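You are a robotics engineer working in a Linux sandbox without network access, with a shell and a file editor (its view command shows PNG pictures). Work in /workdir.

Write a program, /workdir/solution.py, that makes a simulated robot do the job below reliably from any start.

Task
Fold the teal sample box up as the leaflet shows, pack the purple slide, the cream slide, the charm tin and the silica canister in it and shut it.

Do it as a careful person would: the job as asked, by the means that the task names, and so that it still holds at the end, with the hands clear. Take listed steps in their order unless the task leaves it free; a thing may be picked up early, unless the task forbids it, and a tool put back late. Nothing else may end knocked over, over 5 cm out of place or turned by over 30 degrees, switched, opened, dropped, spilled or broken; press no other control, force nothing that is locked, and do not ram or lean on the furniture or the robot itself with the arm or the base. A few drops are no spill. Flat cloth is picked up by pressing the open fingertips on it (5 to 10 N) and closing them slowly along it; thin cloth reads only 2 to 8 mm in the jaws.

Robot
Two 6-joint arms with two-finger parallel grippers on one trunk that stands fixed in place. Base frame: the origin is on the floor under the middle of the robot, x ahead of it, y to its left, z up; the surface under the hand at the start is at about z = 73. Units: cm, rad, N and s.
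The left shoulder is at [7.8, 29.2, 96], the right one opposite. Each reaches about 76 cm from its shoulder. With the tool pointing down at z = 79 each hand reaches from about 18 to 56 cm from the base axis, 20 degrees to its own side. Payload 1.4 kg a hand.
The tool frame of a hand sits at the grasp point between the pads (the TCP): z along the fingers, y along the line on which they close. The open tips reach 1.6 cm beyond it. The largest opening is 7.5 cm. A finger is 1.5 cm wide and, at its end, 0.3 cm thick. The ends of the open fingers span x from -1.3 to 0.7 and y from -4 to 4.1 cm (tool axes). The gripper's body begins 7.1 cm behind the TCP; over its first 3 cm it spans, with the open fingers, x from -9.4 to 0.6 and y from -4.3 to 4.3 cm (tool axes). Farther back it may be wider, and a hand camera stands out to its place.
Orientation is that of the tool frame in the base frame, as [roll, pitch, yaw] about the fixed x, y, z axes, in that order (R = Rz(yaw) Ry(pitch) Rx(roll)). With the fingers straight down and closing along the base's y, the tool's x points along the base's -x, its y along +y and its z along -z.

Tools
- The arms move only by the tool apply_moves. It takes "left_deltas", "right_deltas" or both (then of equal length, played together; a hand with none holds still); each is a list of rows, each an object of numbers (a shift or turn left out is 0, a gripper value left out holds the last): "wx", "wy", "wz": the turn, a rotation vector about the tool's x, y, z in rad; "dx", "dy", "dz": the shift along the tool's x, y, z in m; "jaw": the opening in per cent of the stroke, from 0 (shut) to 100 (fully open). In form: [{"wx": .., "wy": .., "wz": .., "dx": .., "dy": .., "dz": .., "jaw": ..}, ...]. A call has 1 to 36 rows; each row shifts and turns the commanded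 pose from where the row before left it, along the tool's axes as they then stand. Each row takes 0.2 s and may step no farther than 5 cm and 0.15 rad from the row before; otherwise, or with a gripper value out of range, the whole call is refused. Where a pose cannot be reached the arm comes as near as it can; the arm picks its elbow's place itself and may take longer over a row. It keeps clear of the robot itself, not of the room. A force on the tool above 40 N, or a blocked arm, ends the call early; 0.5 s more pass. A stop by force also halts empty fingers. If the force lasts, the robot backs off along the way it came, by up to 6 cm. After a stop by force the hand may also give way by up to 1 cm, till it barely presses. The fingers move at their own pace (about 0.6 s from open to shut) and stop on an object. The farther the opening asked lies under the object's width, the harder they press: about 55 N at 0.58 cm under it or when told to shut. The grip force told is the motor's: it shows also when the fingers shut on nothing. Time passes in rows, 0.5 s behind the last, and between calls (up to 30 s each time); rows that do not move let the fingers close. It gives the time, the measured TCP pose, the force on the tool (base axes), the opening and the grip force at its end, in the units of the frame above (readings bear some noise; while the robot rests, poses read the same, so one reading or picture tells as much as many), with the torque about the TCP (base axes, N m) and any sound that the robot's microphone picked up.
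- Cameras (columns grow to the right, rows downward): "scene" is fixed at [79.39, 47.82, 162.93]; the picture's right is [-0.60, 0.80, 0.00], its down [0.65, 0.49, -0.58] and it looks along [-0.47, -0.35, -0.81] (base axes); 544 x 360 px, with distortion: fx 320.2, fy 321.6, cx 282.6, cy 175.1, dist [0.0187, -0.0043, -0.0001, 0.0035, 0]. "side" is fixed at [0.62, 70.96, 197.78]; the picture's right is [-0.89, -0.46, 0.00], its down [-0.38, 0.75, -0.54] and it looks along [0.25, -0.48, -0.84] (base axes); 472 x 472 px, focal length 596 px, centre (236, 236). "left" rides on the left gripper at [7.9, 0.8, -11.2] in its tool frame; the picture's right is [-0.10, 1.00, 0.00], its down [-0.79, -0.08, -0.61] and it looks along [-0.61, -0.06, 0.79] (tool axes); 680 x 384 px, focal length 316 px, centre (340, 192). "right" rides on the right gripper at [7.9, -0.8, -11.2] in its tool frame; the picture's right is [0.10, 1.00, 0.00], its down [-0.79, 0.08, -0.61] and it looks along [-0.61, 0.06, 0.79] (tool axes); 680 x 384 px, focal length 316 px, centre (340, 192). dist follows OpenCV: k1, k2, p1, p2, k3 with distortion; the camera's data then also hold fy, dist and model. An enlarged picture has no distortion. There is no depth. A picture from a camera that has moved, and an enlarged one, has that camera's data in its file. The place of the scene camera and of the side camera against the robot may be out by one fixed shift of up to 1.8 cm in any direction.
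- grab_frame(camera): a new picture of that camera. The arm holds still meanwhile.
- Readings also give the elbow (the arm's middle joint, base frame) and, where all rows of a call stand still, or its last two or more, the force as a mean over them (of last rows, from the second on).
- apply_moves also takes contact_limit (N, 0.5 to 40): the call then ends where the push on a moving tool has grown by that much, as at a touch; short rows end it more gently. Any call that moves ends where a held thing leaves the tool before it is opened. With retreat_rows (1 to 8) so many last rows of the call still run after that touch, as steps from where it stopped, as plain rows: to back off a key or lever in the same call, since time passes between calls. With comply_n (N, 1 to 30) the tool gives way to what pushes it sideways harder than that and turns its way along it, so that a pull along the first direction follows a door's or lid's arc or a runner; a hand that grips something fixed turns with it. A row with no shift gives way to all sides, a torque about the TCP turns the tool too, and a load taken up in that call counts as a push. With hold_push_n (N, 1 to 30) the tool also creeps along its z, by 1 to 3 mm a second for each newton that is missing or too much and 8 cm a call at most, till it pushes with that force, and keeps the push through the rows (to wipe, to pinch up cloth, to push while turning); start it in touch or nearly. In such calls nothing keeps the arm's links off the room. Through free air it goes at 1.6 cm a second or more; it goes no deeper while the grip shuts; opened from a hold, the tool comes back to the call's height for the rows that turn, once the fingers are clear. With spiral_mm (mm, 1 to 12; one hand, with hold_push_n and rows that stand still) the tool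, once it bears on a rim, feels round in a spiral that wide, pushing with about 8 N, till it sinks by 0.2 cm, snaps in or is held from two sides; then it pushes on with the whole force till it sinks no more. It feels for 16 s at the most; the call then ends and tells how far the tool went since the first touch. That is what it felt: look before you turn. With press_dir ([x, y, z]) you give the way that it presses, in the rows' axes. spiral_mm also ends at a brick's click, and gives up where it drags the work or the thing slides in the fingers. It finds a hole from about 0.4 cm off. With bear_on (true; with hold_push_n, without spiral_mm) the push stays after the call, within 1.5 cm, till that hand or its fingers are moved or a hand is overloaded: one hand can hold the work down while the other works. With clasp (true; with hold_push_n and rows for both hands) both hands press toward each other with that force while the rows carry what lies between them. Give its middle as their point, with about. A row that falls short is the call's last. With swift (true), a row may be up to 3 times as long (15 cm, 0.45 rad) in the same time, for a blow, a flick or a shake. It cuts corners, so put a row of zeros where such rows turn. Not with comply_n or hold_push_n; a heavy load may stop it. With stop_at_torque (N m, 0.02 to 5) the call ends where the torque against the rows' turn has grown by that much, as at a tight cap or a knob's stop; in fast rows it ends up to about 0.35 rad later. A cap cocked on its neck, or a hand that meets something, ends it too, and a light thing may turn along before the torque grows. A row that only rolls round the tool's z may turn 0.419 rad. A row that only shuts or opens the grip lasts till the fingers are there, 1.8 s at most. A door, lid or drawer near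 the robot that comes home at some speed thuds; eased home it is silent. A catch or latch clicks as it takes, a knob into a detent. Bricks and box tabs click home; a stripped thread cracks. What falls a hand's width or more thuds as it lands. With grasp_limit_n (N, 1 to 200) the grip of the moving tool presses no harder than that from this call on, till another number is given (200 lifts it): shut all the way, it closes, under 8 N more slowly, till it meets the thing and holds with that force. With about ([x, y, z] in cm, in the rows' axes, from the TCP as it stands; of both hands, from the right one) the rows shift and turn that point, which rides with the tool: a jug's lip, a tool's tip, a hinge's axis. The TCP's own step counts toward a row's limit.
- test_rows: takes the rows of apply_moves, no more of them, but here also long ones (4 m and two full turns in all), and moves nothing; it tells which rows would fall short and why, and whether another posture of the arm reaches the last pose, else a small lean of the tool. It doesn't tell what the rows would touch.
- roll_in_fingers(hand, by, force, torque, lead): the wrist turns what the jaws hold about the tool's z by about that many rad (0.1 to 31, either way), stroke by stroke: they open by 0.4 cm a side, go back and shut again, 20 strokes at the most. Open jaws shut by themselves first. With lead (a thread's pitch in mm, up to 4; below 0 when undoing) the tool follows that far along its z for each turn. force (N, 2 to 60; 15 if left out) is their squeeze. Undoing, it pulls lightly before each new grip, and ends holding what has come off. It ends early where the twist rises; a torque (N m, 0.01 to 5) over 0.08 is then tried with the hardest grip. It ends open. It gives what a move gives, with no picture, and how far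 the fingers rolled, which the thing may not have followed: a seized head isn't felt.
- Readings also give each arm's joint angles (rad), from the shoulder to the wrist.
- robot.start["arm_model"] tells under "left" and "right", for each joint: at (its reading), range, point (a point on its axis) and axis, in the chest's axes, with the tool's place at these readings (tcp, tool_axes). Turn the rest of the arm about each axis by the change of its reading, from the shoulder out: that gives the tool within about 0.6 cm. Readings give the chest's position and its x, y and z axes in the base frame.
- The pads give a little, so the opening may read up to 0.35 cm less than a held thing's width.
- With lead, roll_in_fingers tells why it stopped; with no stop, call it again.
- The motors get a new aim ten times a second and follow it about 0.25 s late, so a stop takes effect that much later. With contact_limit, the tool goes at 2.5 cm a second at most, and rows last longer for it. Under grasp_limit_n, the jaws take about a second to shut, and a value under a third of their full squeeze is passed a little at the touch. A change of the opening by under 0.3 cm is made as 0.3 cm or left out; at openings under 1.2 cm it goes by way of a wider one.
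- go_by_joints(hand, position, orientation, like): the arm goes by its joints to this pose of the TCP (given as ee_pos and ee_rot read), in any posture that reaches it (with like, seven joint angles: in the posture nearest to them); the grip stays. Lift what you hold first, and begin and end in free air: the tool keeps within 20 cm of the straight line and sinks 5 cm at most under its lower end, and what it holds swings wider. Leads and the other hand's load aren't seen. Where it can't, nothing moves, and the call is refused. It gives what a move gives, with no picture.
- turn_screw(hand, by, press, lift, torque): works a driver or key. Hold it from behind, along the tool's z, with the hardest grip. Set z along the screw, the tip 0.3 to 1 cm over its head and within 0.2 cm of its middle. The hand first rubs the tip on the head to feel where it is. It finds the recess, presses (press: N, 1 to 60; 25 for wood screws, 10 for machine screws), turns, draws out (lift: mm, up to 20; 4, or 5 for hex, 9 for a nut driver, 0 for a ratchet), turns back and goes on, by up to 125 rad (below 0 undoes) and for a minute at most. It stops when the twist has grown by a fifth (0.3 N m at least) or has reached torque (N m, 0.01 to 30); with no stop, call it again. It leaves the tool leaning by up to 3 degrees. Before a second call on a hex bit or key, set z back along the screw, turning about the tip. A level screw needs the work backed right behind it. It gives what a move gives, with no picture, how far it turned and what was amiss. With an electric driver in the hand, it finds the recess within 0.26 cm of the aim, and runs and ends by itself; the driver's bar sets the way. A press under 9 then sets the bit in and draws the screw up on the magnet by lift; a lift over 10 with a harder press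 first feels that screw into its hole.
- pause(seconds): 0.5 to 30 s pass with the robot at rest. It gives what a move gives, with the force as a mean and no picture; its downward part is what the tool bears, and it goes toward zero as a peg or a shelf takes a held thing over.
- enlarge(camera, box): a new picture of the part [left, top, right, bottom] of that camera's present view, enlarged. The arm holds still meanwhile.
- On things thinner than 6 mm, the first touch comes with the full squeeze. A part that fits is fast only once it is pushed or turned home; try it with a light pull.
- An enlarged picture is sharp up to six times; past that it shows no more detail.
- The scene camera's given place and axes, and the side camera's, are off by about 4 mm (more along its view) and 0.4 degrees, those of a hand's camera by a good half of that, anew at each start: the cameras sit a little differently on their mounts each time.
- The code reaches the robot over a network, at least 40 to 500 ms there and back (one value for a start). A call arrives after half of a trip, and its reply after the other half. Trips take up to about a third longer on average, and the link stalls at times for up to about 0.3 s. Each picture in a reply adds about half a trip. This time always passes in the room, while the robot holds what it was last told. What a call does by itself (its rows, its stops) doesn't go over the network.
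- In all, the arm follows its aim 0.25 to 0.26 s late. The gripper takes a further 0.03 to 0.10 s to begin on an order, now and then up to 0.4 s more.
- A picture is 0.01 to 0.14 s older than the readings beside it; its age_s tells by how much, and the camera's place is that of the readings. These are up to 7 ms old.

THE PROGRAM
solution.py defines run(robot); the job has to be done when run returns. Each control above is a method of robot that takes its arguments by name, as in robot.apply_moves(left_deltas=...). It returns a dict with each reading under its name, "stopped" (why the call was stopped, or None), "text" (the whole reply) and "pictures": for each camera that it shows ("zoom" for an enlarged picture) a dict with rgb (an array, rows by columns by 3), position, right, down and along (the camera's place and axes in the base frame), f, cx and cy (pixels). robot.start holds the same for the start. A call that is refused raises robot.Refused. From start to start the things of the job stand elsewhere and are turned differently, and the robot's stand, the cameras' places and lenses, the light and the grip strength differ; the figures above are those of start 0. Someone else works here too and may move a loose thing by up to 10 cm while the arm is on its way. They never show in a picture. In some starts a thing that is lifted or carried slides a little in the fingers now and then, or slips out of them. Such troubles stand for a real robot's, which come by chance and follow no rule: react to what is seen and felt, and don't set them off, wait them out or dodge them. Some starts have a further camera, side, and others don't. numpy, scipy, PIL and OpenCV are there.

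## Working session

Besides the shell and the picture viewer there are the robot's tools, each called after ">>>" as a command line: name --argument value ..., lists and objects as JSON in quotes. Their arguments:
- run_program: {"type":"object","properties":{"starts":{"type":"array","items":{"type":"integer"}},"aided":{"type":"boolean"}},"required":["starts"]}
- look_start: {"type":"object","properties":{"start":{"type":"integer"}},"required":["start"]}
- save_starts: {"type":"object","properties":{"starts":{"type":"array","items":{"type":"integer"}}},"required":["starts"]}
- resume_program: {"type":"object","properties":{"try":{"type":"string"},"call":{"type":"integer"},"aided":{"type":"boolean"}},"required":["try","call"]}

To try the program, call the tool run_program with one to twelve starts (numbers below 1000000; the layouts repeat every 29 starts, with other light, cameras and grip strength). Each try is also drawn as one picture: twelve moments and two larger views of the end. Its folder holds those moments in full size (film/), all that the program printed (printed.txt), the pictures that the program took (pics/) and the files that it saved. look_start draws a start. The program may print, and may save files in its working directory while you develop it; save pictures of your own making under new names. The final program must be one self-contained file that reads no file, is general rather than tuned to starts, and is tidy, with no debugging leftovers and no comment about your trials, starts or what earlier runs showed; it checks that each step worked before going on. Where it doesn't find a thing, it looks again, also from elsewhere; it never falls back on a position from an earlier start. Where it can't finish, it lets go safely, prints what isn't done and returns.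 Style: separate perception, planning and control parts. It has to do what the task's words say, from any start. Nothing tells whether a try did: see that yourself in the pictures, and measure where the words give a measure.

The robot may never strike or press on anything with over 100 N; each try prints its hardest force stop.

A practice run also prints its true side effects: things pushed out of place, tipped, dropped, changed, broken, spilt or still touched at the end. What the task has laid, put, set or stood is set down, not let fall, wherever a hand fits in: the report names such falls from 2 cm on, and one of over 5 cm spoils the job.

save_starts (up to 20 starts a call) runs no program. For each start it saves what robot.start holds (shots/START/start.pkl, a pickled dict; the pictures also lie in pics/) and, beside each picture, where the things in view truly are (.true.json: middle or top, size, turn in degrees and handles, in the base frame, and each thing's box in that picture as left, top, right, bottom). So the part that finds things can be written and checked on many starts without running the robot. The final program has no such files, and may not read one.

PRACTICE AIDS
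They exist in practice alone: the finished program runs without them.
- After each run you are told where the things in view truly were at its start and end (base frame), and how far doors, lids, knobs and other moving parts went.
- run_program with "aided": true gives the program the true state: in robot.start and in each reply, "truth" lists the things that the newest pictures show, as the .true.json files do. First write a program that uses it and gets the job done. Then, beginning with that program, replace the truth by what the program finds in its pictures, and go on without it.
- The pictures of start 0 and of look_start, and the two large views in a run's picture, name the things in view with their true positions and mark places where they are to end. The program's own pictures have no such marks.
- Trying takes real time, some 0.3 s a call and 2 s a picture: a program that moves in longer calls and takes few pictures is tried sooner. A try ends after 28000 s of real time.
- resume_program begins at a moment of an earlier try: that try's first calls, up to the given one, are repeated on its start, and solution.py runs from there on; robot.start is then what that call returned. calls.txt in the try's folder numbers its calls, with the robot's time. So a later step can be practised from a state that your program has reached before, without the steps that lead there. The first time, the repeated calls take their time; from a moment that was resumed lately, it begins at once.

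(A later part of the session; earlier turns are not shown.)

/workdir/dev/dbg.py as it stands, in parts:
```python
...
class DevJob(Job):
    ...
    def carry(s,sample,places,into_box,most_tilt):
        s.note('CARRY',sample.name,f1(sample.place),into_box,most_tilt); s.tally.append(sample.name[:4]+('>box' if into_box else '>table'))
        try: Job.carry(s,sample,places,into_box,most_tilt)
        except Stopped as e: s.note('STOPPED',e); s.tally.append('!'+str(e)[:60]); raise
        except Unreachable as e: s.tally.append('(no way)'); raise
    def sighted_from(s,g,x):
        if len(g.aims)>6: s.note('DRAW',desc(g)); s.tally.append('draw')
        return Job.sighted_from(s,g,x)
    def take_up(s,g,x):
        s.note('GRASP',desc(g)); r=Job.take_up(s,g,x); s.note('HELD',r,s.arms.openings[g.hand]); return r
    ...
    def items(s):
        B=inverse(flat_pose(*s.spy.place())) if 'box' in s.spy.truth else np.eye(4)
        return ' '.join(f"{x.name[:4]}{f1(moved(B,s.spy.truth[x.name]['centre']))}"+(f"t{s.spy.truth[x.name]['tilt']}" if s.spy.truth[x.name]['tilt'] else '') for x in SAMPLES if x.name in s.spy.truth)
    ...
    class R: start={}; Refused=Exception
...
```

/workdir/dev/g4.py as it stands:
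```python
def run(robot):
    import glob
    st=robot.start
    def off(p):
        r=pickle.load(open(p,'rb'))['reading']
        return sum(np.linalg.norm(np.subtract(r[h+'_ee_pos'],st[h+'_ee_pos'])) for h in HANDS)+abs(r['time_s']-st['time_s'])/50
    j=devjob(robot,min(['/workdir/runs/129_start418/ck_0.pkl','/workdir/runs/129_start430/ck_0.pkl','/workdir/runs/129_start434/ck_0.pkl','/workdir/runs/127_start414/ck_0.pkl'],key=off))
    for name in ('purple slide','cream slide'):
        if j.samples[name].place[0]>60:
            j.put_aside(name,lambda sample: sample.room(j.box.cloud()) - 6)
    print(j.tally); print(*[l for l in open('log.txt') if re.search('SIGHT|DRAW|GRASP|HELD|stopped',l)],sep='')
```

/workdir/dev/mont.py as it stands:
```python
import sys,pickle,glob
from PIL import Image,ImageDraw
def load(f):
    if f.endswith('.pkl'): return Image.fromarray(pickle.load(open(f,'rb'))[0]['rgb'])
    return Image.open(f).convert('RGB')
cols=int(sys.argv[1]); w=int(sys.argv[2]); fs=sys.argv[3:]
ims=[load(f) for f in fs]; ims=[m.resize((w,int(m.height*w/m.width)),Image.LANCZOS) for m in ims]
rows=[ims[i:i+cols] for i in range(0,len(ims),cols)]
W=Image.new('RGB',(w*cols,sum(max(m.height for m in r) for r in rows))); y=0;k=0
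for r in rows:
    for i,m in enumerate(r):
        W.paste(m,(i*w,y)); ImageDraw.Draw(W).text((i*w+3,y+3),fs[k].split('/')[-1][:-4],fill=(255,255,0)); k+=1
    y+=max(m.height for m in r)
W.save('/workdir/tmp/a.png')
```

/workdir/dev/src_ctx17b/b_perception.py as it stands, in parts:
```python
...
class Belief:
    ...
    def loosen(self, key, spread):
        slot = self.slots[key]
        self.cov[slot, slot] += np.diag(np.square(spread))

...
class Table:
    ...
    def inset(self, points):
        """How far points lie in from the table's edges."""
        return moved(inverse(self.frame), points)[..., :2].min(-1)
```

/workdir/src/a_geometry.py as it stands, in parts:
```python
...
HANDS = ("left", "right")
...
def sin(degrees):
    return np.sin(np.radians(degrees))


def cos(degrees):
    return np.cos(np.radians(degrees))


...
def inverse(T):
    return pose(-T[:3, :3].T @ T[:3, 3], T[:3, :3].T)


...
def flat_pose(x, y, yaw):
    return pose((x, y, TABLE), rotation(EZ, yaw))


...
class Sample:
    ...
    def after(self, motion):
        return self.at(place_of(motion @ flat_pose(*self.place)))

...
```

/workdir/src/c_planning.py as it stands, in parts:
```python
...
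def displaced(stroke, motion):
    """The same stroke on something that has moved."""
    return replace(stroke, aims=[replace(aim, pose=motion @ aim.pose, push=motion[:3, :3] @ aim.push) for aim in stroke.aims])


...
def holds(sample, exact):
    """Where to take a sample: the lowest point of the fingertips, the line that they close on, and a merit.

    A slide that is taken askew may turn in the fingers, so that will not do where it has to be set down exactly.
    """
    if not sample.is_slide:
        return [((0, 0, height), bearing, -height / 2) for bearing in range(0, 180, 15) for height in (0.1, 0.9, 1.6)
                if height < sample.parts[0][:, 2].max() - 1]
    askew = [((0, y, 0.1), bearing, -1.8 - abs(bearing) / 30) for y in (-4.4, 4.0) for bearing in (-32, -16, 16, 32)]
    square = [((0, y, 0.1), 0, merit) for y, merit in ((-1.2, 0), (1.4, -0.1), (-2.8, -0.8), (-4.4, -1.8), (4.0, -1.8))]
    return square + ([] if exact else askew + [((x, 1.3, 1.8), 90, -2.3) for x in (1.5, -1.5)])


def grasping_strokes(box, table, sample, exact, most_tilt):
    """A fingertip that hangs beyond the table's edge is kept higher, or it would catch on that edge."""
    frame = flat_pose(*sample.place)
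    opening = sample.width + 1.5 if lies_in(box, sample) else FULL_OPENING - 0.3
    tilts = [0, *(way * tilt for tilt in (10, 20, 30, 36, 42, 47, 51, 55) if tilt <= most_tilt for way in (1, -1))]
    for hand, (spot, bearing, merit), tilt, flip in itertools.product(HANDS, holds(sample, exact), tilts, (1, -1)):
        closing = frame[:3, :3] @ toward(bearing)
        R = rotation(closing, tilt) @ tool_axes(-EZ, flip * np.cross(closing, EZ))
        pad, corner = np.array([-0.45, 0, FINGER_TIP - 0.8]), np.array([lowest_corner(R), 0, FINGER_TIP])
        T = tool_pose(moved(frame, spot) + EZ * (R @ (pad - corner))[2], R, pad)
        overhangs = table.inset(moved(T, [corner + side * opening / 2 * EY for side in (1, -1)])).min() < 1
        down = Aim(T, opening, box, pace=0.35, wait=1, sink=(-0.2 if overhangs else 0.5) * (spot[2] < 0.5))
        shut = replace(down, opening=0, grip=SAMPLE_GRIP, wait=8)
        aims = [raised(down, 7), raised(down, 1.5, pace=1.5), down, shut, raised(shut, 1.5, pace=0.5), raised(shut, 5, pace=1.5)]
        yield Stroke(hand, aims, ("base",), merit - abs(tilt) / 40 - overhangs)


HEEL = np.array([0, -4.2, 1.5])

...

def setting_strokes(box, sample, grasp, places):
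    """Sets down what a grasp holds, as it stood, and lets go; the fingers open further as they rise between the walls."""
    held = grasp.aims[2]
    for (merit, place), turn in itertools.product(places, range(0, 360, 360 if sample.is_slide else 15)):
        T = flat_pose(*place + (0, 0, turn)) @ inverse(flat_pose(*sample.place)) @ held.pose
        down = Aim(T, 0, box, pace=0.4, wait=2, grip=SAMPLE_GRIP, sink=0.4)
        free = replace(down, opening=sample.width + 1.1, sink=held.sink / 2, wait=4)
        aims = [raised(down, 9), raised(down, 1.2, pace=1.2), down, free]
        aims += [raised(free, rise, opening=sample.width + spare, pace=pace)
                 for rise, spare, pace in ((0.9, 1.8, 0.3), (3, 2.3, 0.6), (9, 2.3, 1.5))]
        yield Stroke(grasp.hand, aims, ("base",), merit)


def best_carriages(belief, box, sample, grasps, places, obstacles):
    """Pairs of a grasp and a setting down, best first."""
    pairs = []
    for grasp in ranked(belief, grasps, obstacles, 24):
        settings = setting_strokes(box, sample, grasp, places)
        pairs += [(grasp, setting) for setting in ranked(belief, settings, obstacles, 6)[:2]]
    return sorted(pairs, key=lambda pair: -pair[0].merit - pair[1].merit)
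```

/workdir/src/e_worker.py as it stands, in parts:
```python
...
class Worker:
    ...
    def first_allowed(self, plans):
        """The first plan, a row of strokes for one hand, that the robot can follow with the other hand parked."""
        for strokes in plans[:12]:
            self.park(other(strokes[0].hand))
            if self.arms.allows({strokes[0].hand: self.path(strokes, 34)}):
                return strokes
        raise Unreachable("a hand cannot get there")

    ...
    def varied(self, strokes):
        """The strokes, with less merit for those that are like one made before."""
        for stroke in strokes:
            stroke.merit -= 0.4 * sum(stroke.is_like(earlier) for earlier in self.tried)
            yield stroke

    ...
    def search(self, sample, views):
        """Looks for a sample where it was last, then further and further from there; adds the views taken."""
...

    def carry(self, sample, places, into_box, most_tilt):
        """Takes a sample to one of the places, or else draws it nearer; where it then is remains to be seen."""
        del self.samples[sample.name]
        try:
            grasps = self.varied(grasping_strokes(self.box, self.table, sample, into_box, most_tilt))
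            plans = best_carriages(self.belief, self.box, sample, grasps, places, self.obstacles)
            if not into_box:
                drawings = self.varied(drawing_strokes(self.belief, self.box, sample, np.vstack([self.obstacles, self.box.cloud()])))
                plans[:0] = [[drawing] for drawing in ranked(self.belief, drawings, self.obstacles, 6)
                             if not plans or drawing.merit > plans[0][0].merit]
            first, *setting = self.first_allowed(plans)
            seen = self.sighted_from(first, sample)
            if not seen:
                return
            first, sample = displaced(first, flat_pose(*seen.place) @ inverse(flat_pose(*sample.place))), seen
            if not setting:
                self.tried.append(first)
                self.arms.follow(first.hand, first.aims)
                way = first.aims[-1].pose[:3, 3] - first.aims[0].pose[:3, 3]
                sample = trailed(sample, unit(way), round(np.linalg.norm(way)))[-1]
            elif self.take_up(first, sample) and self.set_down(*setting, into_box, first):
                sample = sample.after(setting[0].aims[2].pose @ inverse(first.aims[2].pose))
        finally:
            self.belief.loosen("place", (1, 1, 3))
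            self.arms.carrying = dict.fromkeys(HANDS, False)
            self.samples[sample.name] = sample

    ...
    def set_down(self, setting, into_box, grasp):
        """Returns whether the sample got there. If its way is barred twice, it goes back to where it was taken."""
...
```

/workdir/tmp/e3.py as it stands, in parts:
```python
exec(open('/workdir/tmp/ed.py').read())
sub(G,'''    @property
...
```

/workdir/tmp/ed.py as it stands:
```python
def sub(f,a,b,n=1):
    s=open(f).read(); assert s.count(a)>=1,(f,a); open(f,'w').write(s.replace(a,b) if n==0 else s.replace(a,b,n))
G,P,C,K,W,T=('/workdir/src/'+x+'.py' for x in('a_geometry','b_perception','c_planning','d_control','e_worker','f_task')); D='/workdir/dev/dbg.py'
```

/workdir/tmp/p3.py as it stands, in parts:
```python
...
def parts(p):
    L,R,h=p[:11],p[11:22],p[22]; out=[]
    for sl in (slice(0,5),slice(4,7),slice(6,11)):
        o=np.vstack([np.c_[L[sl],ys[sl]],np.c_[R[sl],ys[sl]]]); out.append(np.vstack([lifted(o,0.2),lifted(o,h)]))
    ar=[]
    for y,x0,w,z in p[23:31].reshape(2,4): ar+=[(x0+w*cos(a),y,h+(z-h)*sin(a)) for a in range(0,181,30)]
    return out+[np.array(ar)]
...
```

View /workdir/tmp/a.png

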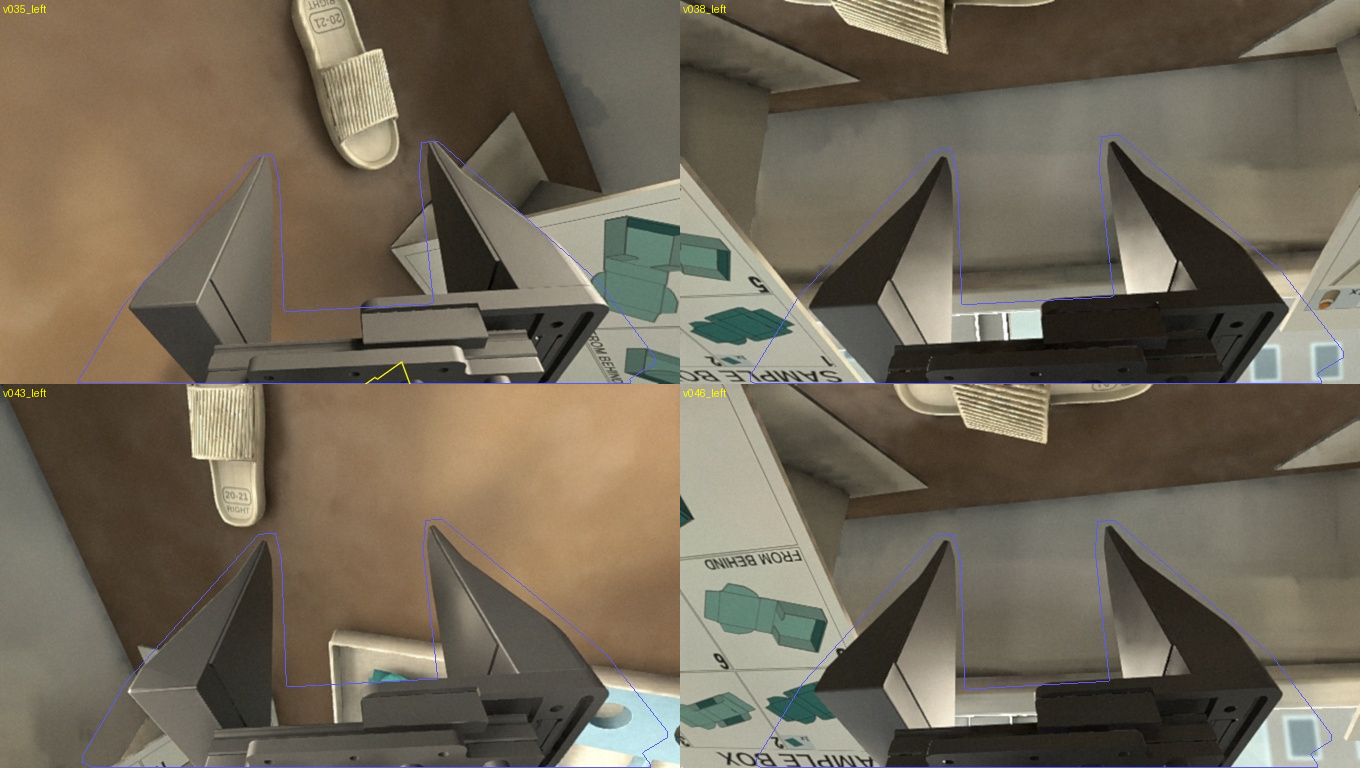

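```bash
cd /workdir; sed -n 250,322p src/a_geometry.py; for r in 129_start418 127_start414 129_start430 129_start434 131_start430; do echo == $r; grep -E "CARRY|GRASP|HELD|SIGHT|STOPPED" runs/$r/log.txt | grep -B2 -A3 -E "GRASP.* p=\[(6[2-9]|7)" | cut -c1-170 | head -40; done
```

```text
        return np.vstack([moved(self.frames[name], SURFACES[name]) for name in PANELS if name not in without])


# ======================================================================================================
# Geometry: the samples, each made of convex parts. A slide's toe points along its y.
# ======================================================================================================

def sole(*stations):
    """A piece of a slide's sole, from its (y, left edge, right edge) at some stations."""
    return np.array([(x, y, z) for y, *edges in stations for x in edges for z in (0.2, 1.5)])


def disc(radius, z):
    return np.array([(radius * cos(angle), radius * sin(angle), z) for angle in range(0, 360, 20)])


SLIDE = [sole((-6.7, -0.4, 0.4), (-6.3, -1.35, 1.3), (-5.5, -1.8, 1.8), (-4.2, -1.95, 1.9), (-2, -1.85, 1.95)),
         sole((-2, -1.85, 1.95), (0, -2.0, 2.15), (2, -2.35, 2.55)),
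         sole((2, -2.35, 2.55), (4.2, -2.3, 2.5), (5.5, -1.9, 2.0), (6.3, -1.3, 1.2), (6.7, -0.2, 0.2)),
         np.array([(half * cos(angle), y, 1.5 + rise * sin(angle))
                   for y, half, rise in ((-1.15, 2.2, 2.8), (3.7, 2.5, 1.1)) for angle in range(0, 181, 30)])]
TIN, CANISTER = ([np.vstack([disc(radius, 0), disc(radius, height)])] for radius, height in ((1.75, 2.2), (1.2, 3.0)))


@dataclass
class Sample:
    name: str
    parts: list
    radius: float  # round its spine
    slot: tuple  # its place in the box: toward the robot, and toward the lid
    place: np.ndarray = None  # x, y, yaw

    @property
    def is_slide(self):
        return self.parts is SLIDE

    @property
    def width(self):
        """Where it is held."""
        return 4.1 if self.is_slide else 2 * self.radius

    def fills(self, opening):
        """Whether the fingers read so much when they hold it across its middle."""
        return 2.2 < opening < 5.2 if self.is_slide else -0.22 < opening - self.width < 0.4

    def at(self, place):
        return replace(self, place=np.array(place, float))

    def after(self, motion):
        return self.at(place_of(motion @ flat_pose(*self.place)))

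    def spine(self):
        return moved(flat_pose(*self.place), np.outer(np.linspace(-4.3, 4.3, 5) * self.is_slide, EY))

    def room(self, points):
        """Its least distance from points, seen from above."""
        return np.linalg.norm(self.spine()[:, None, :2] - points[:, :2], axis=-1).min(initial=99) - self.radius

    def distance(self, sample):
        return np.linalg.norm(self.place[:2] - sample.place[:2])

    def cloud(self):
        points = np.vstack(self.parts)
        return moved(flat_pose(*self.place), np.vstack([points, points * (0.5, 0.8, 1)]))


SAMPLES = [Sample("purple slide", SLIDE, 2.4, (-2.3, -2.1)), Sample("cream slide", SLIDE, 2.4, (-2.3, 4.0)),
           Sample("charm tin", TIN, 1.75, (7.6, -2.0)), Sample("silica canister", CANISTER, 1.2, (7.5, 3.0))]


# ======================================================================================================
# Geometry: the arms
# ======================================================================================================
== 129_start418
62 ## CARRY cream slide [64.2 20.7 340.4] False 55
65 ## SIGHT cream slide [64.4 21.0 340.4] [64.2 20.8 75.2 -21.0 0.0]
65 ## GRASP left m=-3.05 p=[62.7 23.0 76.5] z=[0.47 -0.17 -0.87] x=[-0.82 0.29 -0.50]
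68 ## HELD False 1.07
71 ## SIGHT cream slide [66.7 19.4 376.9] [66.8 19.3 75.2 15.0 0.0]
71 ## CARRY cream slide [66.7 19.4 376.9] False 55
74 ## SIGHT cream slide [67.3 19.7 375.9] [66.8 19.3 75.2 15.0 0.0]
74 ## GRASP left m=-3.20 p=[64.7 20.3 76.4] z=[0.57 0.16 -0.81] x=[-0.78 -0.22 -0.59]
77 ## HELD True 2.21
78 ## STOPPED the sample has left the fingers
86 ## SIGHT cream slide [63.9 17.9 389.4] [64.0 17.8 75.2 27.0 0.0]
86 ## CARRY cream slide [63.9 17.9 389.4] False 55
89 ## SIGHT cream slide [64.5 17.2 389.3] [64.0 17.8 75.2 27.0 0.0]
89 ## GRASP left m=-1.06 p=[64.7 16.9 74.7] z=[0.33 -0.58 -0.74] x=[-0.36 0.65 -0.67]
92 ## HELD True 3.13
98 ## SIGHT cream slide [37.8 75.6 91.0] [38.5 74.7 75.2 89.0 0.0]
102 ## SIGHT silica canister [32.7 -39.8 -0.0] [32.2 -40.3 74.5 -109.0 0.0]
== 127_start414
495 ## CARRY cream slide [70.0 29.4 343.3] False 55
498 ## SIGHT cream slide [69.7 29.9 344.8] [69.6 29.7 75.2 -18.0 0.0]
498 ## GRASP left m=-3.35 p=[67.7 31.8 76.4] z=[0.65 -0.18 -0.74] x=[-0.72 0.19 -0.67]
501 ## HELD False 7.16
504 ## SIGHT cream slide [72.3 30.7 328.3] [71.8 31.1 75.2 -32.0 0.0]
504 ## CARRY cream slide [72.3 30.7 328.3] False 55
507 ## GRASP left m=-3.80 p=[70.9 33.1 76.2] z=[0.66 -0.41 -0.63] x=[-0.54 0.33 -0.78]
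510 ## HELD True 3.56
515 ## SIGHT cream slide [51.2 30.1 30.0] [50.9 30.1 75.2 28.0 0.0]
518 ## SIGHT cream slide [51.1 30.2 30.5] [50.9 30.1 75.2 28.0 0.0]
== 129_start430
473 ## SIGHT cream slide [74.1 26.8 167.8] [74.6 25.9 75.2 168.0 0.0]
473 ## CARRY cream slide [74.1 26.8 167.8] False 55
476 ## GRASP left m=-3.49 p=[71.5 26.0 76.3] z=[0.71 -0.15 -0.68] x=[-0.67 0.14 -0.73]
479 ## HELD True 3.62
484 ## SIGHT cream slide [51.6 29.6 154.1] [51.7 29.2 75.2 153.0 0.0]
488 ## SIGHT cream slide [51.6 29.4 154.1] [51.7 29.2 75.2 153.0 0.0]
== 129_start434
487 ## SIGHT purple slide [73.9 21.3 133.3] [72.9 24.1 75.2 136.0 0.0]
487 ## CARRY purple slide [73.9 21.3 133.3] False 55
490 ## GRASP left m=-4.85 p=[71.3 22.2 76.2] z=[0.56 -0.60 -0.57] x=[-0.39 0.42 -0.82]
493 ## HELD True 3.46
498 ## SIGHT purple slide [51.0 29.8 122.2] [49.7 31.9 75.2 124.0 0.0]
502 ## SIGHT purple slide [51.0 30.0 121.2] [49.7 31.9 75.2 124.0 0.0]
--
526 ## SIGHT cream slide [75.6 34.1 445.5] [74.0 36.7 75.2 87.0 0.0]
526 ## CARRY cream slide [75.6 34.1 445.5] False 55
529 ## GRASP left m=-3.30 p=[70.7 34.5 74.7] z=[0.67 -0.05 -0.74] x=[-0.74 0.06 -0.67]
532 ## HELD True 3.65
537 ## SIGHT cream slide [51.1 30.4 32.0] [49.9 32.3 75.2 32.0 0.0]
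540 ## SIGHT cream slide [51.1 30.5 32.0] [49.9 32.3 75.2 32.0 0.0]
== 131_start430
43 ## CARRY cream slide [74.4 26.5 177.5] False 55
46 ## SIGHT cream slide None [74.4 26.1 75.2 176.0 0.0]
46 ## GRASP left m=-3.58 p=[71.9 25.3 76.3] z=[0.73 -0.03 -0.68] x=[-0.68 0.03 -0.73]
49 ## HELD True 3.36
56 ## SIGHT cream slide [51.3 30.1 179.0] [51.5 30.0 75.2 178.0 0.0]
```

```bash
cd /workdir; cat tmp/ed.py; cp -r src dev/src_ctx18a; python3 - <<'E'
exec(open('tmp/ed.py').read())
s=open(C).read()
a=s.index('HEEL = np.array'); b=s.index('def setting_strokes')
open(C,'w').write(s[:a]+s[b:])
sub(C,'''    """Where to take a sample: the lowest point of the fingertips, the line that they close on, and a merit.

    A slide that is taken askew may turn in the fingers, so that will not do where it has to be set down exactly.
    """
    if not sample.is_slide:
        return [((0, 0, height), bearing, -height / 2) for bearing in range(0, 180, 15) for height in (0.1, 0.9, 1.6)
                if height < sample.parts[0][:, 2].max() - 1]
    askew = [((0, y, 0.1), bearing, -1.8 - abs(bearing) / 30) for y in (-4.4, 4.0) for bearing in (-32, -16, 16, 32)]
    square = [((0, y, 0.1), 0, merit) for y, merit in ((-1.2, 0), (1.4, -0.1), (-2.8, -0.8), (-4.4, -1.8), (4.0, -1.8))]
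    return square + ([] if exact else askew + [((x, 1.3, 1.8), 90, -2.3) for x in (1.5, -1.5)])
''','''    """Where to take a sample: the lowest point of the fingertips, how far they sink, the line that they close on, and a merit.

    A slide that is taken askew or by its strap may turn in the fingers; that will not do where it has to be set down exactly.
    """
    if not sample.is_slide:
        return [((0, 0, height), sink, bearing, -height / 2) for height, sink in ((0.1, 0.5), (0.9, 0), (1.6, 0))
                for bearing in range(0, 180, 15) if height < sample.parts[0][:, 2].max() - 1]
    square = [((0, y, 0.1), 0.5, 0, merit) for y, merit in ((-1.2, 0), (1.4, -0.1), (-2.8, -0.8), (-4.4, -1.8), (4.0, -1.8))]
    askew = [((0, y, 0.1), 0.5, bearing, -1.8 - abs(bearing) / 30) for y in (-4.4, 4.0) for bearing in (-32, -16, 16, 32)]
    by_strap = [((x, 1.3, 1.5), 0.6, 90, merit) for x, merit in ((0.6, -2.1), (-0.6, -2.1), (1.2, -2.3), (-1.2, -2.3))]
    return square if exact else square + askew + by_strap
''')
sub(C,'for hand, (spot, bearing, merit), tilt, flip in','for hand, (spot, sink, bearing, merit), tilt, flip in')
sub(C,'sink=(-0.2 if overhangs else 0.5) * (spot[2] < 0.5))','sink=sink - 0.7 * overhangs)')
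sub(C,"overhangs = table.inset(","overhangs = spot[2] < 0.5 and table.inset(")
s=open(W).read()
a=s.index('    def carry(self'); b=s.index('    def sighted_from')
open(W,'w').write(s[:a]+'''    def carry(self, sample, places, into_box, most_tilt):
        """Takes a sample to one of the places; where it then is remains to be seen."""
        del self.samples[sample.name]
        try:
            grasps = self.varied(grasping_strokes(self.box, self.table, sample, into_box, most_tilt))
            grasp, setting = self.first_allowed(best_carriages(self.belief, self.box, sample, grasps, places, self.obstacles))
            if seen := self.sighted_from(grasp, sample):
                grasp, sample = displaced(grasp, flat_pose(*seen.place) @ inverse(flat_pose(*sample.place))), seen
                if self.take_up(grasp, sample) and self.set_down(setting, into_box, grasp):
                    sample = sample.after(setting.aims[2].pose @ inverse(grasp.aims[2].pose))
        finally:
            self.belief.loosen("place", (1, 1, 3))
            self.arms.carrying = dict.fromkeys(HANDS, False)
            self.samples[sample.name] = sample

'''+s[b:])
s=open('dev/dbg.py').read()
a=s.index('    def sighted_from'); b=s.index('    def take_up')
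open('dev/dbg.py','w').write(s[:a]+s[b:])
E
diff dev/src_ctx17b/e_worker.py src/e_worker.py; ./mk.sh dev/g4.py; grep -n "CK 0" runs/129_start418/log.txt runs/129_start430/log.txt runs/129_start434/log.txt runs/127_start414/log.txt
```

```text
def sub(f,a,b,n=1):
    s=open(f).read(); assert s.count(a)>=1,(f,a); open(f,'w').write(s.replace(a,b) if n==0 else s.replace(a,b,n))
G,P,C,K,W,T=('/workdir/src/'+x+'.py' for x in('a_geometry','b_perception','c_planning','d_control','e_worker','f_task')); D='/workdir/dev/dbg.py'
263c263
<         """Takes a sample to one of the places, if it can; where it then is remains to be seen."""
---
>         """Takes a sample to one of the places; where it then is remains to be seen."""
266c266
<             grasps = self.varied(grasping_strokes(self.box, sample, into_box, most_tilt))
---
>             grasps = self.varied(grasping_strokes(self.box, self.table, sample, into_box, most_tilt))
268,278c268,271
<             self.go(grasp.hand, grasp.aims[0])
<             self.look(grasp.hand)
<             if unit(self.view.pose[:3, 3] - sample.spine().mean(0))[2] > 0.6:
<                 seen = self.sighted([self.view], sample)
<                 if seen and np.linalg.norm(seen.spine() - sample.spine(), axis=1).max() < 2.5:
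<                     grasp = displaced(grasp, flat_pose(*seen.place) @ inverse(flat_pose(*sample.place)))
<                     sample = seen
<                 elif seen or is_gone(self.view, sample):
<                     return
<             if self.take_up(grasp, sample) and self.set_down(setting, into_box, grasp):
<                 sample = sample.after(setting.aims[2].pose @ inverse(grasp.aims[2].pose))
---
>             if seen := self.sighted_from(grasp, sample):
>                 grasp, sample = displaced(grasp, flat_pose(*seen.place) @ inverse(flat_pose(*sample.place))), seen
>                 if self.take_up(grasp, sample) and self.set_down(setting, into_box, grasp):
>                     sample = sample.after(setting.aims[2].pose @ inverse(grasp.aims[2].pose))
283a277,287
>     def sighted_from(self, stroke, sample):
>         """Takes a hand to its stroke and returns the sample as it shows from there; None if it has been moved."""
>         self.go(stroke.hand, stroke.aims[0])
>         self.look(stroke.hand)
>         if unit(self.view.pose[:3, 3] - sample.spine().mean(0))[2] < 0.6:
>             return sample
>         seen = self.sighted([self.view], sample)
>         if seen:
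>             return seen if np.linalg.norm(seen.spine() - sample.spine(), axis=1).max() < 2.5 else None
>         return None if is_gone(self.view, sample) else sample
> 
288c292
<         self.arms.carrying[hand] = self.holds_something(hand) and self.arms.openings[hand] > sample.least_grip
---
>         self.arms.carrying[hand] = sample.fills(self.arms.openings[hand])
runs/129_start418/log.txt:50:29 CK 0
runs/129_start430/log.txt:50:29 CK 0
runs/129_start434/log.txt:50:29 CK 0
runs/127_start414/log.txt:50:29 CK 0
```

>>> resume_program --try "129_start418" --call 29 --aided true

```text
start 418: the program ran to its end; ended at 114 s after 17 calls; force stops 0; side effects: none; picture: runs/132_start418/film.png
truly, at the start (base frame, cm): teal sample box middle [43.2, -16.0, 73.1], turned -164.0 degrees; purple slide middle [48.9, 25.5, 75.2], turned -54.0 degrees; teal sample box inside top [43.2, -16.1, 73.3], turned -164.0 degrees; cream slide middle [63.0, 19.7, 75.2], turned -8.0 degrees; charm tin middle [52.6, -52.9, 74.1], turned -174.0 degrees; silica canister middle [32.2, -40.3, 74.5], turned -109.0 degrees; gift tray middle [50.0, 55.0, 74.1], turned -90.0 degrees; folded teal t-shirt middle [56.3, 54.9, 74.4], turned -91.0 degrees; teal sample box right back ear middle [32.9, -29.6, 73.1], turned to 0.0 degrees (shut 90.0, open 0.0); teal sample box right side middle [30.1, -19.7, 73.1], turned to 0.0 degrees (shut 90.0, open 0.0); teal sample box back wall middle [46.1, -26.2, 73.1], turned to -0.0 degrees (shut 90.0, open 0.0); teal sample box right lid wing middle [37.0, -39.7, 73.1], turned to 0.0 degrees (shut 90.0, open 0.0); teal sample box right front ear middle [27.3, -9.8, 73.1], turned to -0.0 degrees (shut 90.0, open 0.0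); teal sample box lid middle [48.9, -35.9, 73.1], turned to -0.0 degrees (shut 90.0, open 0.0); teal sample box front wall middle [40.2, -5.8, 73.1], turned to -0.0 degrees (shut 90.0, open 0.0); teal sample box wall top middle [39.3, -2.6, 73.1], turned to -0.0 degrees (shut 90.0, open 0.0)
truly, at the end (base frame, cm): teal sample box middle [43.2, -16.0, 73.1], turned -164.0 degrees; purple slide middle [48.9, 25.5, 75.2], turned -54.0 degrees; teal sample box inside top [43.2, -16.1, 73.3], turned -164.0 degrees; cream slide middle [39.2, 33.1, 75.2], turned -28.0 degrees; charm tin middle [52.6, -52.9, 74.1], turned -174.0 degrees; silica canister middle [32.2, -40.3, 74.5], turned -109.0 degrees; gift tray middle [50.0, 55.0, 74.1], turned -90.0 degrees; teal sample box right back ear middle [32.9, -29.6, 73.1], turned to 0.0 degrees (shut 90.0, open 0.0); teal sample box right lid wing middle [37.0, -39.7, 73.1], turned to 0.0 degrees (shut 90.0, open 0.0); folded teal t-shirt middle [56.3, 54.9, 74.4], turned -91.0 degrees; teal sample box right side middle [30.1, -19.7, 73.1], turned to 0.0 degrees (shut 90.0, open 0.0); teal sample box lid middle [48.9, -35.9, 73.1], turned to -0.0 degrees (shut 90.0, open 0.0); teal sample box back wall middle [46.1, -26.2, 73.1], turned to -0.0 degrees (shut 90.0, open 0.0); teal sample box lid flap middle [51.5, -45.2, 73.1], turned to -0.0 degrees (shut 90.0, open 0.0); teal sample box inner wall middle [38.5, 0.5, 73.1], turned to -0.0 degrees (shut 90.0, open 0.0); teal sample box right front ear middle [27.3, -9.8, 73.1], turned to -0.0 degrees (shut 90.0, open 0.0)
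truly, parts that move: teal sample box right back ear turns from 90 (shut) to 0 (open) degrees: 0 at the start, 0 to 0 on the way, 0 at the end; teal sample box right side turns from 90 (shut) to 0 (open) degrees: 0 at the start, 0 to 0 on the way, 0 at the end; teal sample box back wall turns from 90 (shut) to 0 (open) degrees: -0 at the start, -0 to -0 on the way, -0 at the end; teal sample box right lid wing turns from 90 (shut) to 0 (open) degrees: 0 at the start, 0 to 0 on the way, 0 at the end; teal sample box right front ear turns from 90 (shut) to 0 (open) degrees: -0 at the start, -0 to -0 on the way, -0 at the end; teal sample box lid turns from 90 (shut) to 0 (open) degrees: -0 at the start, -0 to -0 on the way, -0 at the end; teal sample box front wall turns from 90 (shut) to 0 (open) degrees: -0 at the start, -0 to -0 on the way, -0 at the end; teal sample box wall top turns from 90 (shut) to 0 (open) degrees: -0 at the start, -0 to -0 on the way, -0 at the end
['crea>table']
32 ## SIGHT cream slide [62.9 19.6 353.9] [63.0 19.7 75.2 -8.0 0.0]
35 ## SIGHT cream slide [62.9 19.6 354.9] [63.0 19.7 75.2 -8.0 0.0]
38 ## SIGHT cream slide [63.1 20.0 354.4] [63.0 19.7 75.2 -8.0 0.0]
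38 ## GRASP left m=-2.85 p=[63.0 21.3 76.2] z=[0.50 -0.05 -0.87] x=[-0.86 0.08 -0.50]
41 ## HELD True 3.04
46 ## SIGHT cream slide [39.2 33.4 332.4] [39.2 33.1 75.2 -28.0 0.0]
```

>>> resume_program --try "127_start414" --call 29 --aided true

```text
start 414: the program ran to its end; ended at 116 s after 17 calls; force stops 0; side effects: none; picture: runs/133_start414/film.png
truly, at the start (base frame, cm): teal sample box middle [45.9, -2.9, 73.1], turned -170.0 degrees; purple slide middle [39.2, 28.6, 75.2], turned 152.0 degrees; teal sample box inside top [46.0, -3.1, 73.3], turned -170.0 degrees; cream slide middle [69.6, 29.7, 75.2], turned -18.0 degrees; charm tin middle [33.6, -37.3, 74.1], turned -136.0 degrees; silica canister middle [55.0, -44.3, 74.5], turned 54.0 degrees; teal sample box right front ear middle [30.7, 4.7, 73.1], turned to -0.0 degrees (shut 90.0, open 0.0); teal sample box wall top middle [43.5, 10.8, 73.1], turned to -0.0 degrees (shut 90.0, open 0.0); teal sample box front wall middle [44.0, 7.5, 73.1], turned to -0.0 degrees (shut 90.0, open 0.0); teal sample box inner wall middle [42.9, 13.9, 73.1], turned to -0.0 degrees (shut 90.0, open 0.0); teal sample box right side middle [32.6, -5.4, 73.1], turned to 0.0 degrees (shut 90.0, open 0.0); teal sample box right lid wing middle [37.5, -25.9, 73.1], turned to 0.0 degrees (shut 90.0, open 0.0); teal sample box right back ear middle [34.4, -15.5, 73.1], turned to 0.0 degrees (shut 90.0, open 0.0); teal sample box lid middle [49.7, -23.3, 73.1], turned to -0.0 degrees (shut 90.0, open 0.0); teal sample box back wall middle [47.9, -13.4, 73.1], turned to -0.0 degrees (shut 90.0, open 0.0); teal sample box left front ear middle [57.5, 9.6, 73.1], turned to -0.0 degrees (shut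 90.0, open 0.0)
truly, at the end (base frame, cm): teal sample box middle [45.9, -2.9, 73.1], turned -170.0 degrees; purple slide middle [39.2, 28.6, 75.2], turned 152.0 degrees; teal sample box inside top [46.0, -3.1, 73.3], turned -170.0 degrees; cream slide middle [50.5, 33.0, 75.2], turned -6.0 degrees; charm tin middle [33.6, -37.3, 74.1], turned -136.0 degrees; silica canister middle [55.0, -44.3, 74.5], turned 54.0 degrees; teal sample box inner wall middle [42.9, 13.9, 73.1], turned to -0.0 degrees (shut 90.0, open 0.0); teal sample box wall top middle [43.5, 10.8, 73.1], turned to -0.0 degrees (shut 90.0, open 0.0); teal sample box left front ear middle [57.5, 9.6, 73.1], turned to -0.0 degrees (shut 90.0, open 0.0); teal sample box right lid wing middle [37.5, -25.9, 73.1], turned to 0.0 degrees (shut 90.0, open 0.0); gift tray middle [50.0, 60.0, 74.1], turned -90.0 degrees; teal sample box front wall middle [44.0, 7.5, 73.1], turned to -0.0 degrees (shut 90.0, open 0.0); folded teal t-shirt middle [56.3, 59.9, 74.4], turned -91.0 degrees; teal sample box right back ear middle [34.4, -15.5, 73.1], turned to 0.0 degrees (shut 90.0, open 0.0); teal sample box lid flap middle [51.4, -32.8, 73.1], turned to -0.0 degrees (shut 90.0, open 0.0); teal sample box lid middle [49.7, -23.3, 73.1], turned to -0.0 degrees (shut 90.0, open 0.0)
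truly, parts that move: teal sample box right front ear turns from 90 (shut) to 0 (open) degrees: -0 at the start, -0 to -0 on the way, -0 at the end; teal sample box wall top turns from 90 (shut) to 0 (open) degrees: -0 at the start, -0 to -0 on the way, -0 at the end; teal sample box front wall turns from 90 (shut) to 0 (open) degrees: -0 at the start, -0 to -0 on the way, -0 at the end; teal sample box inner wall turns from 90 (shut) to 0 (open) degrees: -0 at the start, -0 to -0 on the way, -0 at the end; teal sample box right side turns from 90 (shut) to 0 (open) degrees: 0 at the start, 0 to 0 on the way, 0 at the end; teal sample box right lid wing turns from 90 (shut) to 0 (open) degrees: 0 at the start, 0 to 0 on the way, 0 at the end; teal sample box right back ear turns from 90 (shut) to 0 (open) degrees: 0 at the start, 0 to 0 on the way, 0 at the end; teal sample box lid turns from 90 (shut) to 0 (open) degrees: -0 at the start, -0 to -0 on the way, -0 at the end
['crea>table']
32 ## SIGHT cream slide [70.0 29.3 344.0] [69.6 29.7 75.2 -18.0 0.0]
35 ## SIGHT cream slide [70.0 29.3 344.0] [69.6 29.7 75.2 -18.0 0.0]
38 ## SIGHT cream slide [69.9 29.6 344.5] [69.6 29.7 75.2 -18.0 0.0]
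38 ## GRASP left m=-3.15 p=[68.8 31.3 76.1] z=[0.64 -0.18 -0.74] x=[-0.72 0.20 -0.67]
41 ## HELD True 3.35
46 ## SIGHT cream slide [50.9 32.9 356.0] [50.5 33.0 75.2 -6.0 0.0]
```

>>> resume_program --try "129_start434" --call 29 --aided true

```text
start 434: the program crashed; ended at 127 s after 15 calls; force stops 0; side effects: none; picture: runs/134_start434/film.png
truly, at the start (base frame, cm): teal sample box middle [49.2, 5.8, 73.1], turned 162.0 degrees; purple slide middle [72.9, 24.1, 75.2], turned 136.0 degrees; teal sample box inside top [49.1, 5.6, 73.3], turned 162.0 degrees; cream slide middle [74.0, 36.7, 75.2], turned 87.0 degrees; charm tin middle [48.6, -31.6, 74.1], turned -10.0 degrees; silica canister middle [61.7, -35.8, 74.5], turned 97.0 degrees; teal sample box right lid wing middle [30.7, -10.3, 73.1], turned to 0.0 degrees (shut 90.0, open 0.0); teal sample box right back ear middle [33.0, 0.4, 73.1], turned to 0.0 degrees (shut 90.0, open 0.0); teal sample box lid middle [42.6, -13.9, 73.1], turned to -0.0 degrees (shut 90.0, open 0.0); teal sample box lid flap middle [39.6, -23.0, 73.1], turned to -0.0 degrees (shut 90.0, open 0.0); teal sample box back wall middle [45.8, -4.3, 73.1], turned to -0.0 degrees (shut 90.0, open 0.0); teal sample box right side middle [36.2, 10.1, 73.1], turned to 0.0 degrees (shut 90.0, open 0.0); gift tray middle [50.0, 65.0, 74.1], turned -90.0 degrees; teal sample box right front ear middle [39.5, 19.8, 73.1], turned to -0.0 degrees (shut 90.0, open 0.0); teal sample box left lid wing middle [54.3, -18.1, 73.1], turned to 0.0 degrees (shut 90.0, open 0.0); folded teal t-shirt middle [56.3, 64.9, 74.4], turned -91.0 degrees
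truly, at the end (base frame, cm): teal sample box middle [49.2, 5.8, 73.1], turned 162.0 degrees; purple slide middle [77.7, 22.8, 75.2], turned 100.0 degrees; teal sample box inside top [49.1, 5.6, 73.3], turned 162.0 degrees; cream slide middle [74.0, 36.7, 75.2], turned 87.0 degrees; charm tin middle [48.6, -31.6, 74.1], turned -10.0 degrees; silica canister middle [61.7, -35.8, 74.5], turned 97.0 degrees; teal sample box left front ear middle [65.3, 11.2, 73.1], turned to -0.0 degrees (shut 90.0, open 0.0); teal sample box inner wall middle [54.6, 22.1, 73.1], turned to -0.0 degrees (shut 90.0, open 0.0); teal sample box wall top middle [53.6, 19.0, 73.1], turned to -0.0 degrees (shut 90.0, open 0.0); teal sample box front wall middle [52.5, 15.9, 73.1], turned to -0.0 degrees (shut 90.0, open 0.0); teal sample box left side middle [62.1, 1.5, 73.1], turned to 0.0 degrees (shut 90.0, open 0.0); teal sample box right front ear middle [39.5, 19.8, 73.1], turned to -0.0 degrees (shut 90.0, open 0.0); teal sample box lid flap middle [39.6, -23.0, 73.1], turned to -0.0 degrees (shut 90.0, open 0.0); teal sample box left back ear middle [58.8, -8.2, 73.1], turned to 0.0 degrees (shut 90.0, open 0.0); teal sample box right side middle [36.2, 10.1, 73.1], turned to 0.0 degrees (shut 90.0, open 0.0); teal sample box back wall middle [45.8, -4.3, 73.1], turned to -0.0 degrees (shut 90.0, open 0.0)
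truly, parts that move: teal sample box right lid wing turns from 90 (shut) to 0 (open) degrees: 0 at the start, 0 to 0 on the way, 0 at the end; teal sample box right back ear turns from 90 (shut) to 0 (open) degrees: 0 at the start, 0 to 0 on the way, 0 at the end; teal sample box lid turns from 90 (shut) to 0 (open) degrees: -0 at the start, -0 to -0 on the way, -0 at the end; teal sample box lid flap turns from 90 (shut) to 0 (open) degrees: -0 at the start, -0 to -0 on the way, -0 at the end; teal sample box back wall turns from 90 (shut) to 0 (open) degrees: -0 at the start, -0 to -0 on the way, -0 at the end; teal sample box right side turns from 90 (shut) to 0 (open) degrees: 0 at the start, 0 to 0 on the way, 0 at the end; teal sample box right front ear turns from 90 (shut) to 0 (open) degrees: -0 at the start, -0 to -0 on the way, -0 at the end; teal sample box left lid wing turns from 90 (shut) to 0 (open) degrees: 0 at the start, 0 to 0 on the way, 0 at the end
Traceback (most recent call last):
  File "solution.py", line 2802, in run
    j.put_aside(name,lambda sample: sample.room(j.box.cloud()) - 6)
    ~~~~~~~~~~~^^^^^^^^^^^^^^^^^^^^^^^^^^^^^^^^^^^^^^^^^^^^^^^^^^^^
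  File "solution.py", line 2450, in put_aside
    self.move_sample(name, lambda _: places,
    ~~~~~~~~~~~~~~~~^^^^^^^^^^^^^^^^^^^^^^^^
  File "solution.py", line 2442, in move_sample
    self.attempt(self.carry, sample, places(sample), into_box, most_tilt)
    ~~~~~~~~~~~~^^^^^^^^^^^^^^^^^^^^^^^^^^^^^^^^^^^^^^^^^^^^^^^^^^^^^^^^^
  File "solution.py", line 2389, in attempt
    move(*arguments)
    ~~~~^^^^^^^^^^^^
  File "solution.py", line 2700, in carry
    try: Job.carry(s,sample,places,into_box,most_tilt)
         ~~~~~~~~~^^^^^^^^^^^^^^^^^^^^^^^^^^^^^^^^^^^^
  File "solution.py", line 2317, in carry
    grasp, setting = self.first_allowed(best_carriages(self.belief, self.box, sample, grasps, places, self.obstacles))
                     ~~~~~~~~~~~~~~~~~~^^^^^^^^^^^^^^^^^^^^^^^^^^^^^^^^^^^^^^^^^^^^^^^^^^^^^^^^^^^^^^^^^^^^^^^^^^^^^^^
  File "solution.py", line 2137, in first_allowed
    raise Unreachable("a hand cannot get there")
<run_path>.Unreachable: a hand cannot get there
```

```bash
cd /workdir; cut -c1-200 runs/134_start434/log.txt; ls runs/134_start434; python3 dev/mont.py 2 680 runs/134_start434/v0*.jpg
```

```text
      l gap 11.6 4d F[-0.6 -0.4 0.1] w7.49 | r gap 25.7 3d F[-1.2 0.6 -0.6] w7.49
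30 test []
31 apply_moves ['left_deltas'] None [] [49.2 5.8 162.0] 
      l gap 0.4 1d F[-2.2 0.7 1.4] w7.49 | r gap 0.2 0d F[-1.1 0.3 -0.1] w7.49
32 LOOK left 0.98 n52 err[0.1 -1.6 -2.4] 
32 ## SIGHT purple slide [73.6 21.5 134.3] [72.9 24.1 75.2 136.0 0.0]
33 test []
34 apply_moves ['left_deltas'] None [] [49.2 5.8 162.0] 
      l gap 0.6 0d F[-1.3 0.4 1.2] w7.49 | r gap 0.2 0d F[-0.8 0.6 -0.5] w7.49
35 LOOK left 0.98 n51 err[0.1 -1.6 -2.4] 
35 ## SIGHT purple slide [73.6 21.5 134.8] [72.9 24.1 75.2 136.0 0.0]
35 ## CARRY purple slide [73.6 21.5 134.8] False 55
36 test []
37 apply_moves ['left_deltas'] None [] [49.2 5.8 162.0] 
      l gap 0.5 0d F[-2.2 0.1 0.9] w7.18 | r gap 0.2 0d F[-0.6 0.5 -0.2] w7.49
38 LOOK left -1.00 n0 err[0.1 -1.6 -2.4] 
38 ## GRASP left m=-4.46 p=[69.9 18.5 74.6] z=[0.71 0.16 -0.68] x=[-0.67 -0.15 -0.73]
39 apply_moves ['left_deltas'] None [] [49.2 5.8 162.0] 
      l gap 0.9 1d F[-2.3 0.5 0.8] w7.18 | r gap 0.2 0d F[0.5 0.1 -0.4] w7.49
40 apply_moves ['left_deltas', 'grasp_limit_n'] None [] [49.2 5.8 162.0] 
      l gap 0.6 1d F[-1.7 0.4 1.0] w0.0 | r gap 0.2 0d F[-0.6 0.3 -0.1] w7.49
41 apply_moves ['left_deltas', 'grasp_limit_n'] None [] [49.2 5.8 162.0] 
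      l gap 0.7 1d F[0.9 -0.7 -1.7] w7.18 | r gap 0.2 0d F[-1.0 0.4 0.1] w7.49
41 ## HELD False 7.18
42 test []
43 apply_moves ['left_deltas'] None [] [49.2 5.8 162.0] 
      l gap 0.5 1d F[-0.0 -0.7 1.2] w7.49 | r gap 0.2 0d F[-0.6 0.5 -0.3] w7.49
44 LOOK left 0.98 n53 err[0.1 -1.7 -2.6] 
44 ## SIGHT purple slide [78.4 19.9 100.3] [77.7 22.8 75.2 100.0 0.0]
44 ## CARRY purple slide [78.4 19.9 100.3] False 55
calls.txt
film
film.png
log.txt
pics
printed.txt
solution.py
v032_left.jpg
v032_left.vw
v035_left.jpg
v035_left.vw
v038_left.jpg
v038_left.vw
v044_left.jpg
v044_left.vw
```

View /workdir/tmp/a.png

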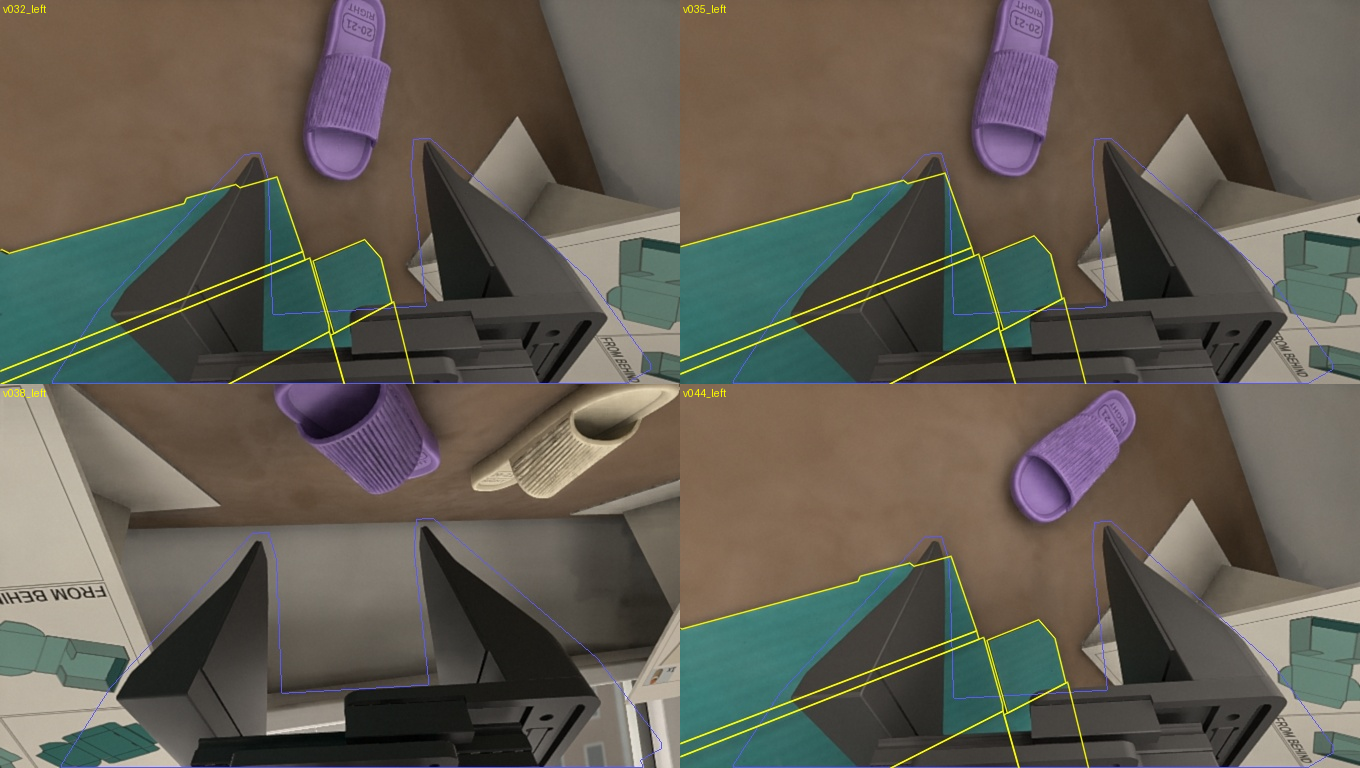

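```bash
cd /workdir; cat > tmp/holds.py <<'E'
import re,glob,numpy as np,collections
out=collections.defaultdict(list)
for f in sorted(glob.glob('runs/1[0-9][0-9]_*/log.txt')):
    L=open(f).read().split('\n'); place=name=None
    for i,l in enumerate(L):
        m=re.search(r'CARRY (.*?) \[(.*?)\]',l)
        if m: name=m[1]; place=np.array(m[2].split(),float)
        m=re.search(r'GRASP (\w+) m=(\S+) p=\[(.*?)\] z=\[(.*?)\] x=\[(.*?)\]',l)
        if m and name and 'slide' in name:
            s=re.search(r'SIGHT %s \[(.*?)\] \['%name,L[i-1])
            pl=np.array(s[1].split(),float) if s else place
            p,z,x=(np.array(m[k].split(),float) for k in(3,4,5)); y=np.cross(z,x); pad=p-.45*x+.8*z
            a=np.radians(pl[2]); R=np.array([[np.cos(a),np.sin(a)],[-np.sin(a),np.cos(a)]])
            q=R@(pad[:2]-pl[:2]); c=R@y[:2]; b=(np.degrees(np.arctan2(c[1],c[0]))+90)%180-90
            res=''
            for l2 in L[i+1:i+60]:
                if 'HELD' in l2: res=l2.split('HELD')[1]
                if 'STOPPED' in l2: res+=' STOP'
                if 'CARRY' in l2 or 'SIGHT' in l2: break
            key=('strap' if abs(b)>60 else f'y{q[1]:.0f} b{abs(b)/16:.0f}')
            out[key].append(f"{f[5:17]}/t{np.degrees(np.arccos(-z[2])):.0f}{res}")
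for k,v in sorted(out.items()):
    bad=[x for x in v if 'False' in x or 'STOP' in x]
    print(k,len(v),'bad',bad, 'good',[x for x in v if x not in bad] if len(v)<14 else '')
E
python3 tmp/holds.py | cut -c1-700
```

```text
strap 24 bad ['102_start6/l/t30 False 1.29', '105_start12//t36 False 7.16', '124_start155/t42 False 7.16', '127_start414/t42 False 7.16', '129_start418/t30 False 7.22', '129_start418/t30 False 1.07', '129_start418/t36 True 2.21 STOP'] good 
y-1 b0 113 bad [] good 
y-3 b0 2 bad [] good ['115_start19//t42 True 2.86', '118_start119/t30 True 3.04']
y-4 b0 1 bad [] good ['118_start123/t11 True 2.83']
y-4 b1 1 bad [] good ['129_start420/t11 True 2.85']
y-4 b2 3 bad [] good ['101_start11//t47 True 2.68', '118_start127/t47 True 2.88', '127_start417/t47 True 2.8']
y1 b0 52 bad [] good 
y4 b0 3 bad [] good ['101_start7/l/t0 True 3.67', '117_start28//t42 True 3.57', '129_start434/t42 True 3.65']
y4 b1 1 bad [] good ['129_start420/t11 True 3.74']
y4 b2 1 bad ['134_start434/t47 False 7.18'] good []
```

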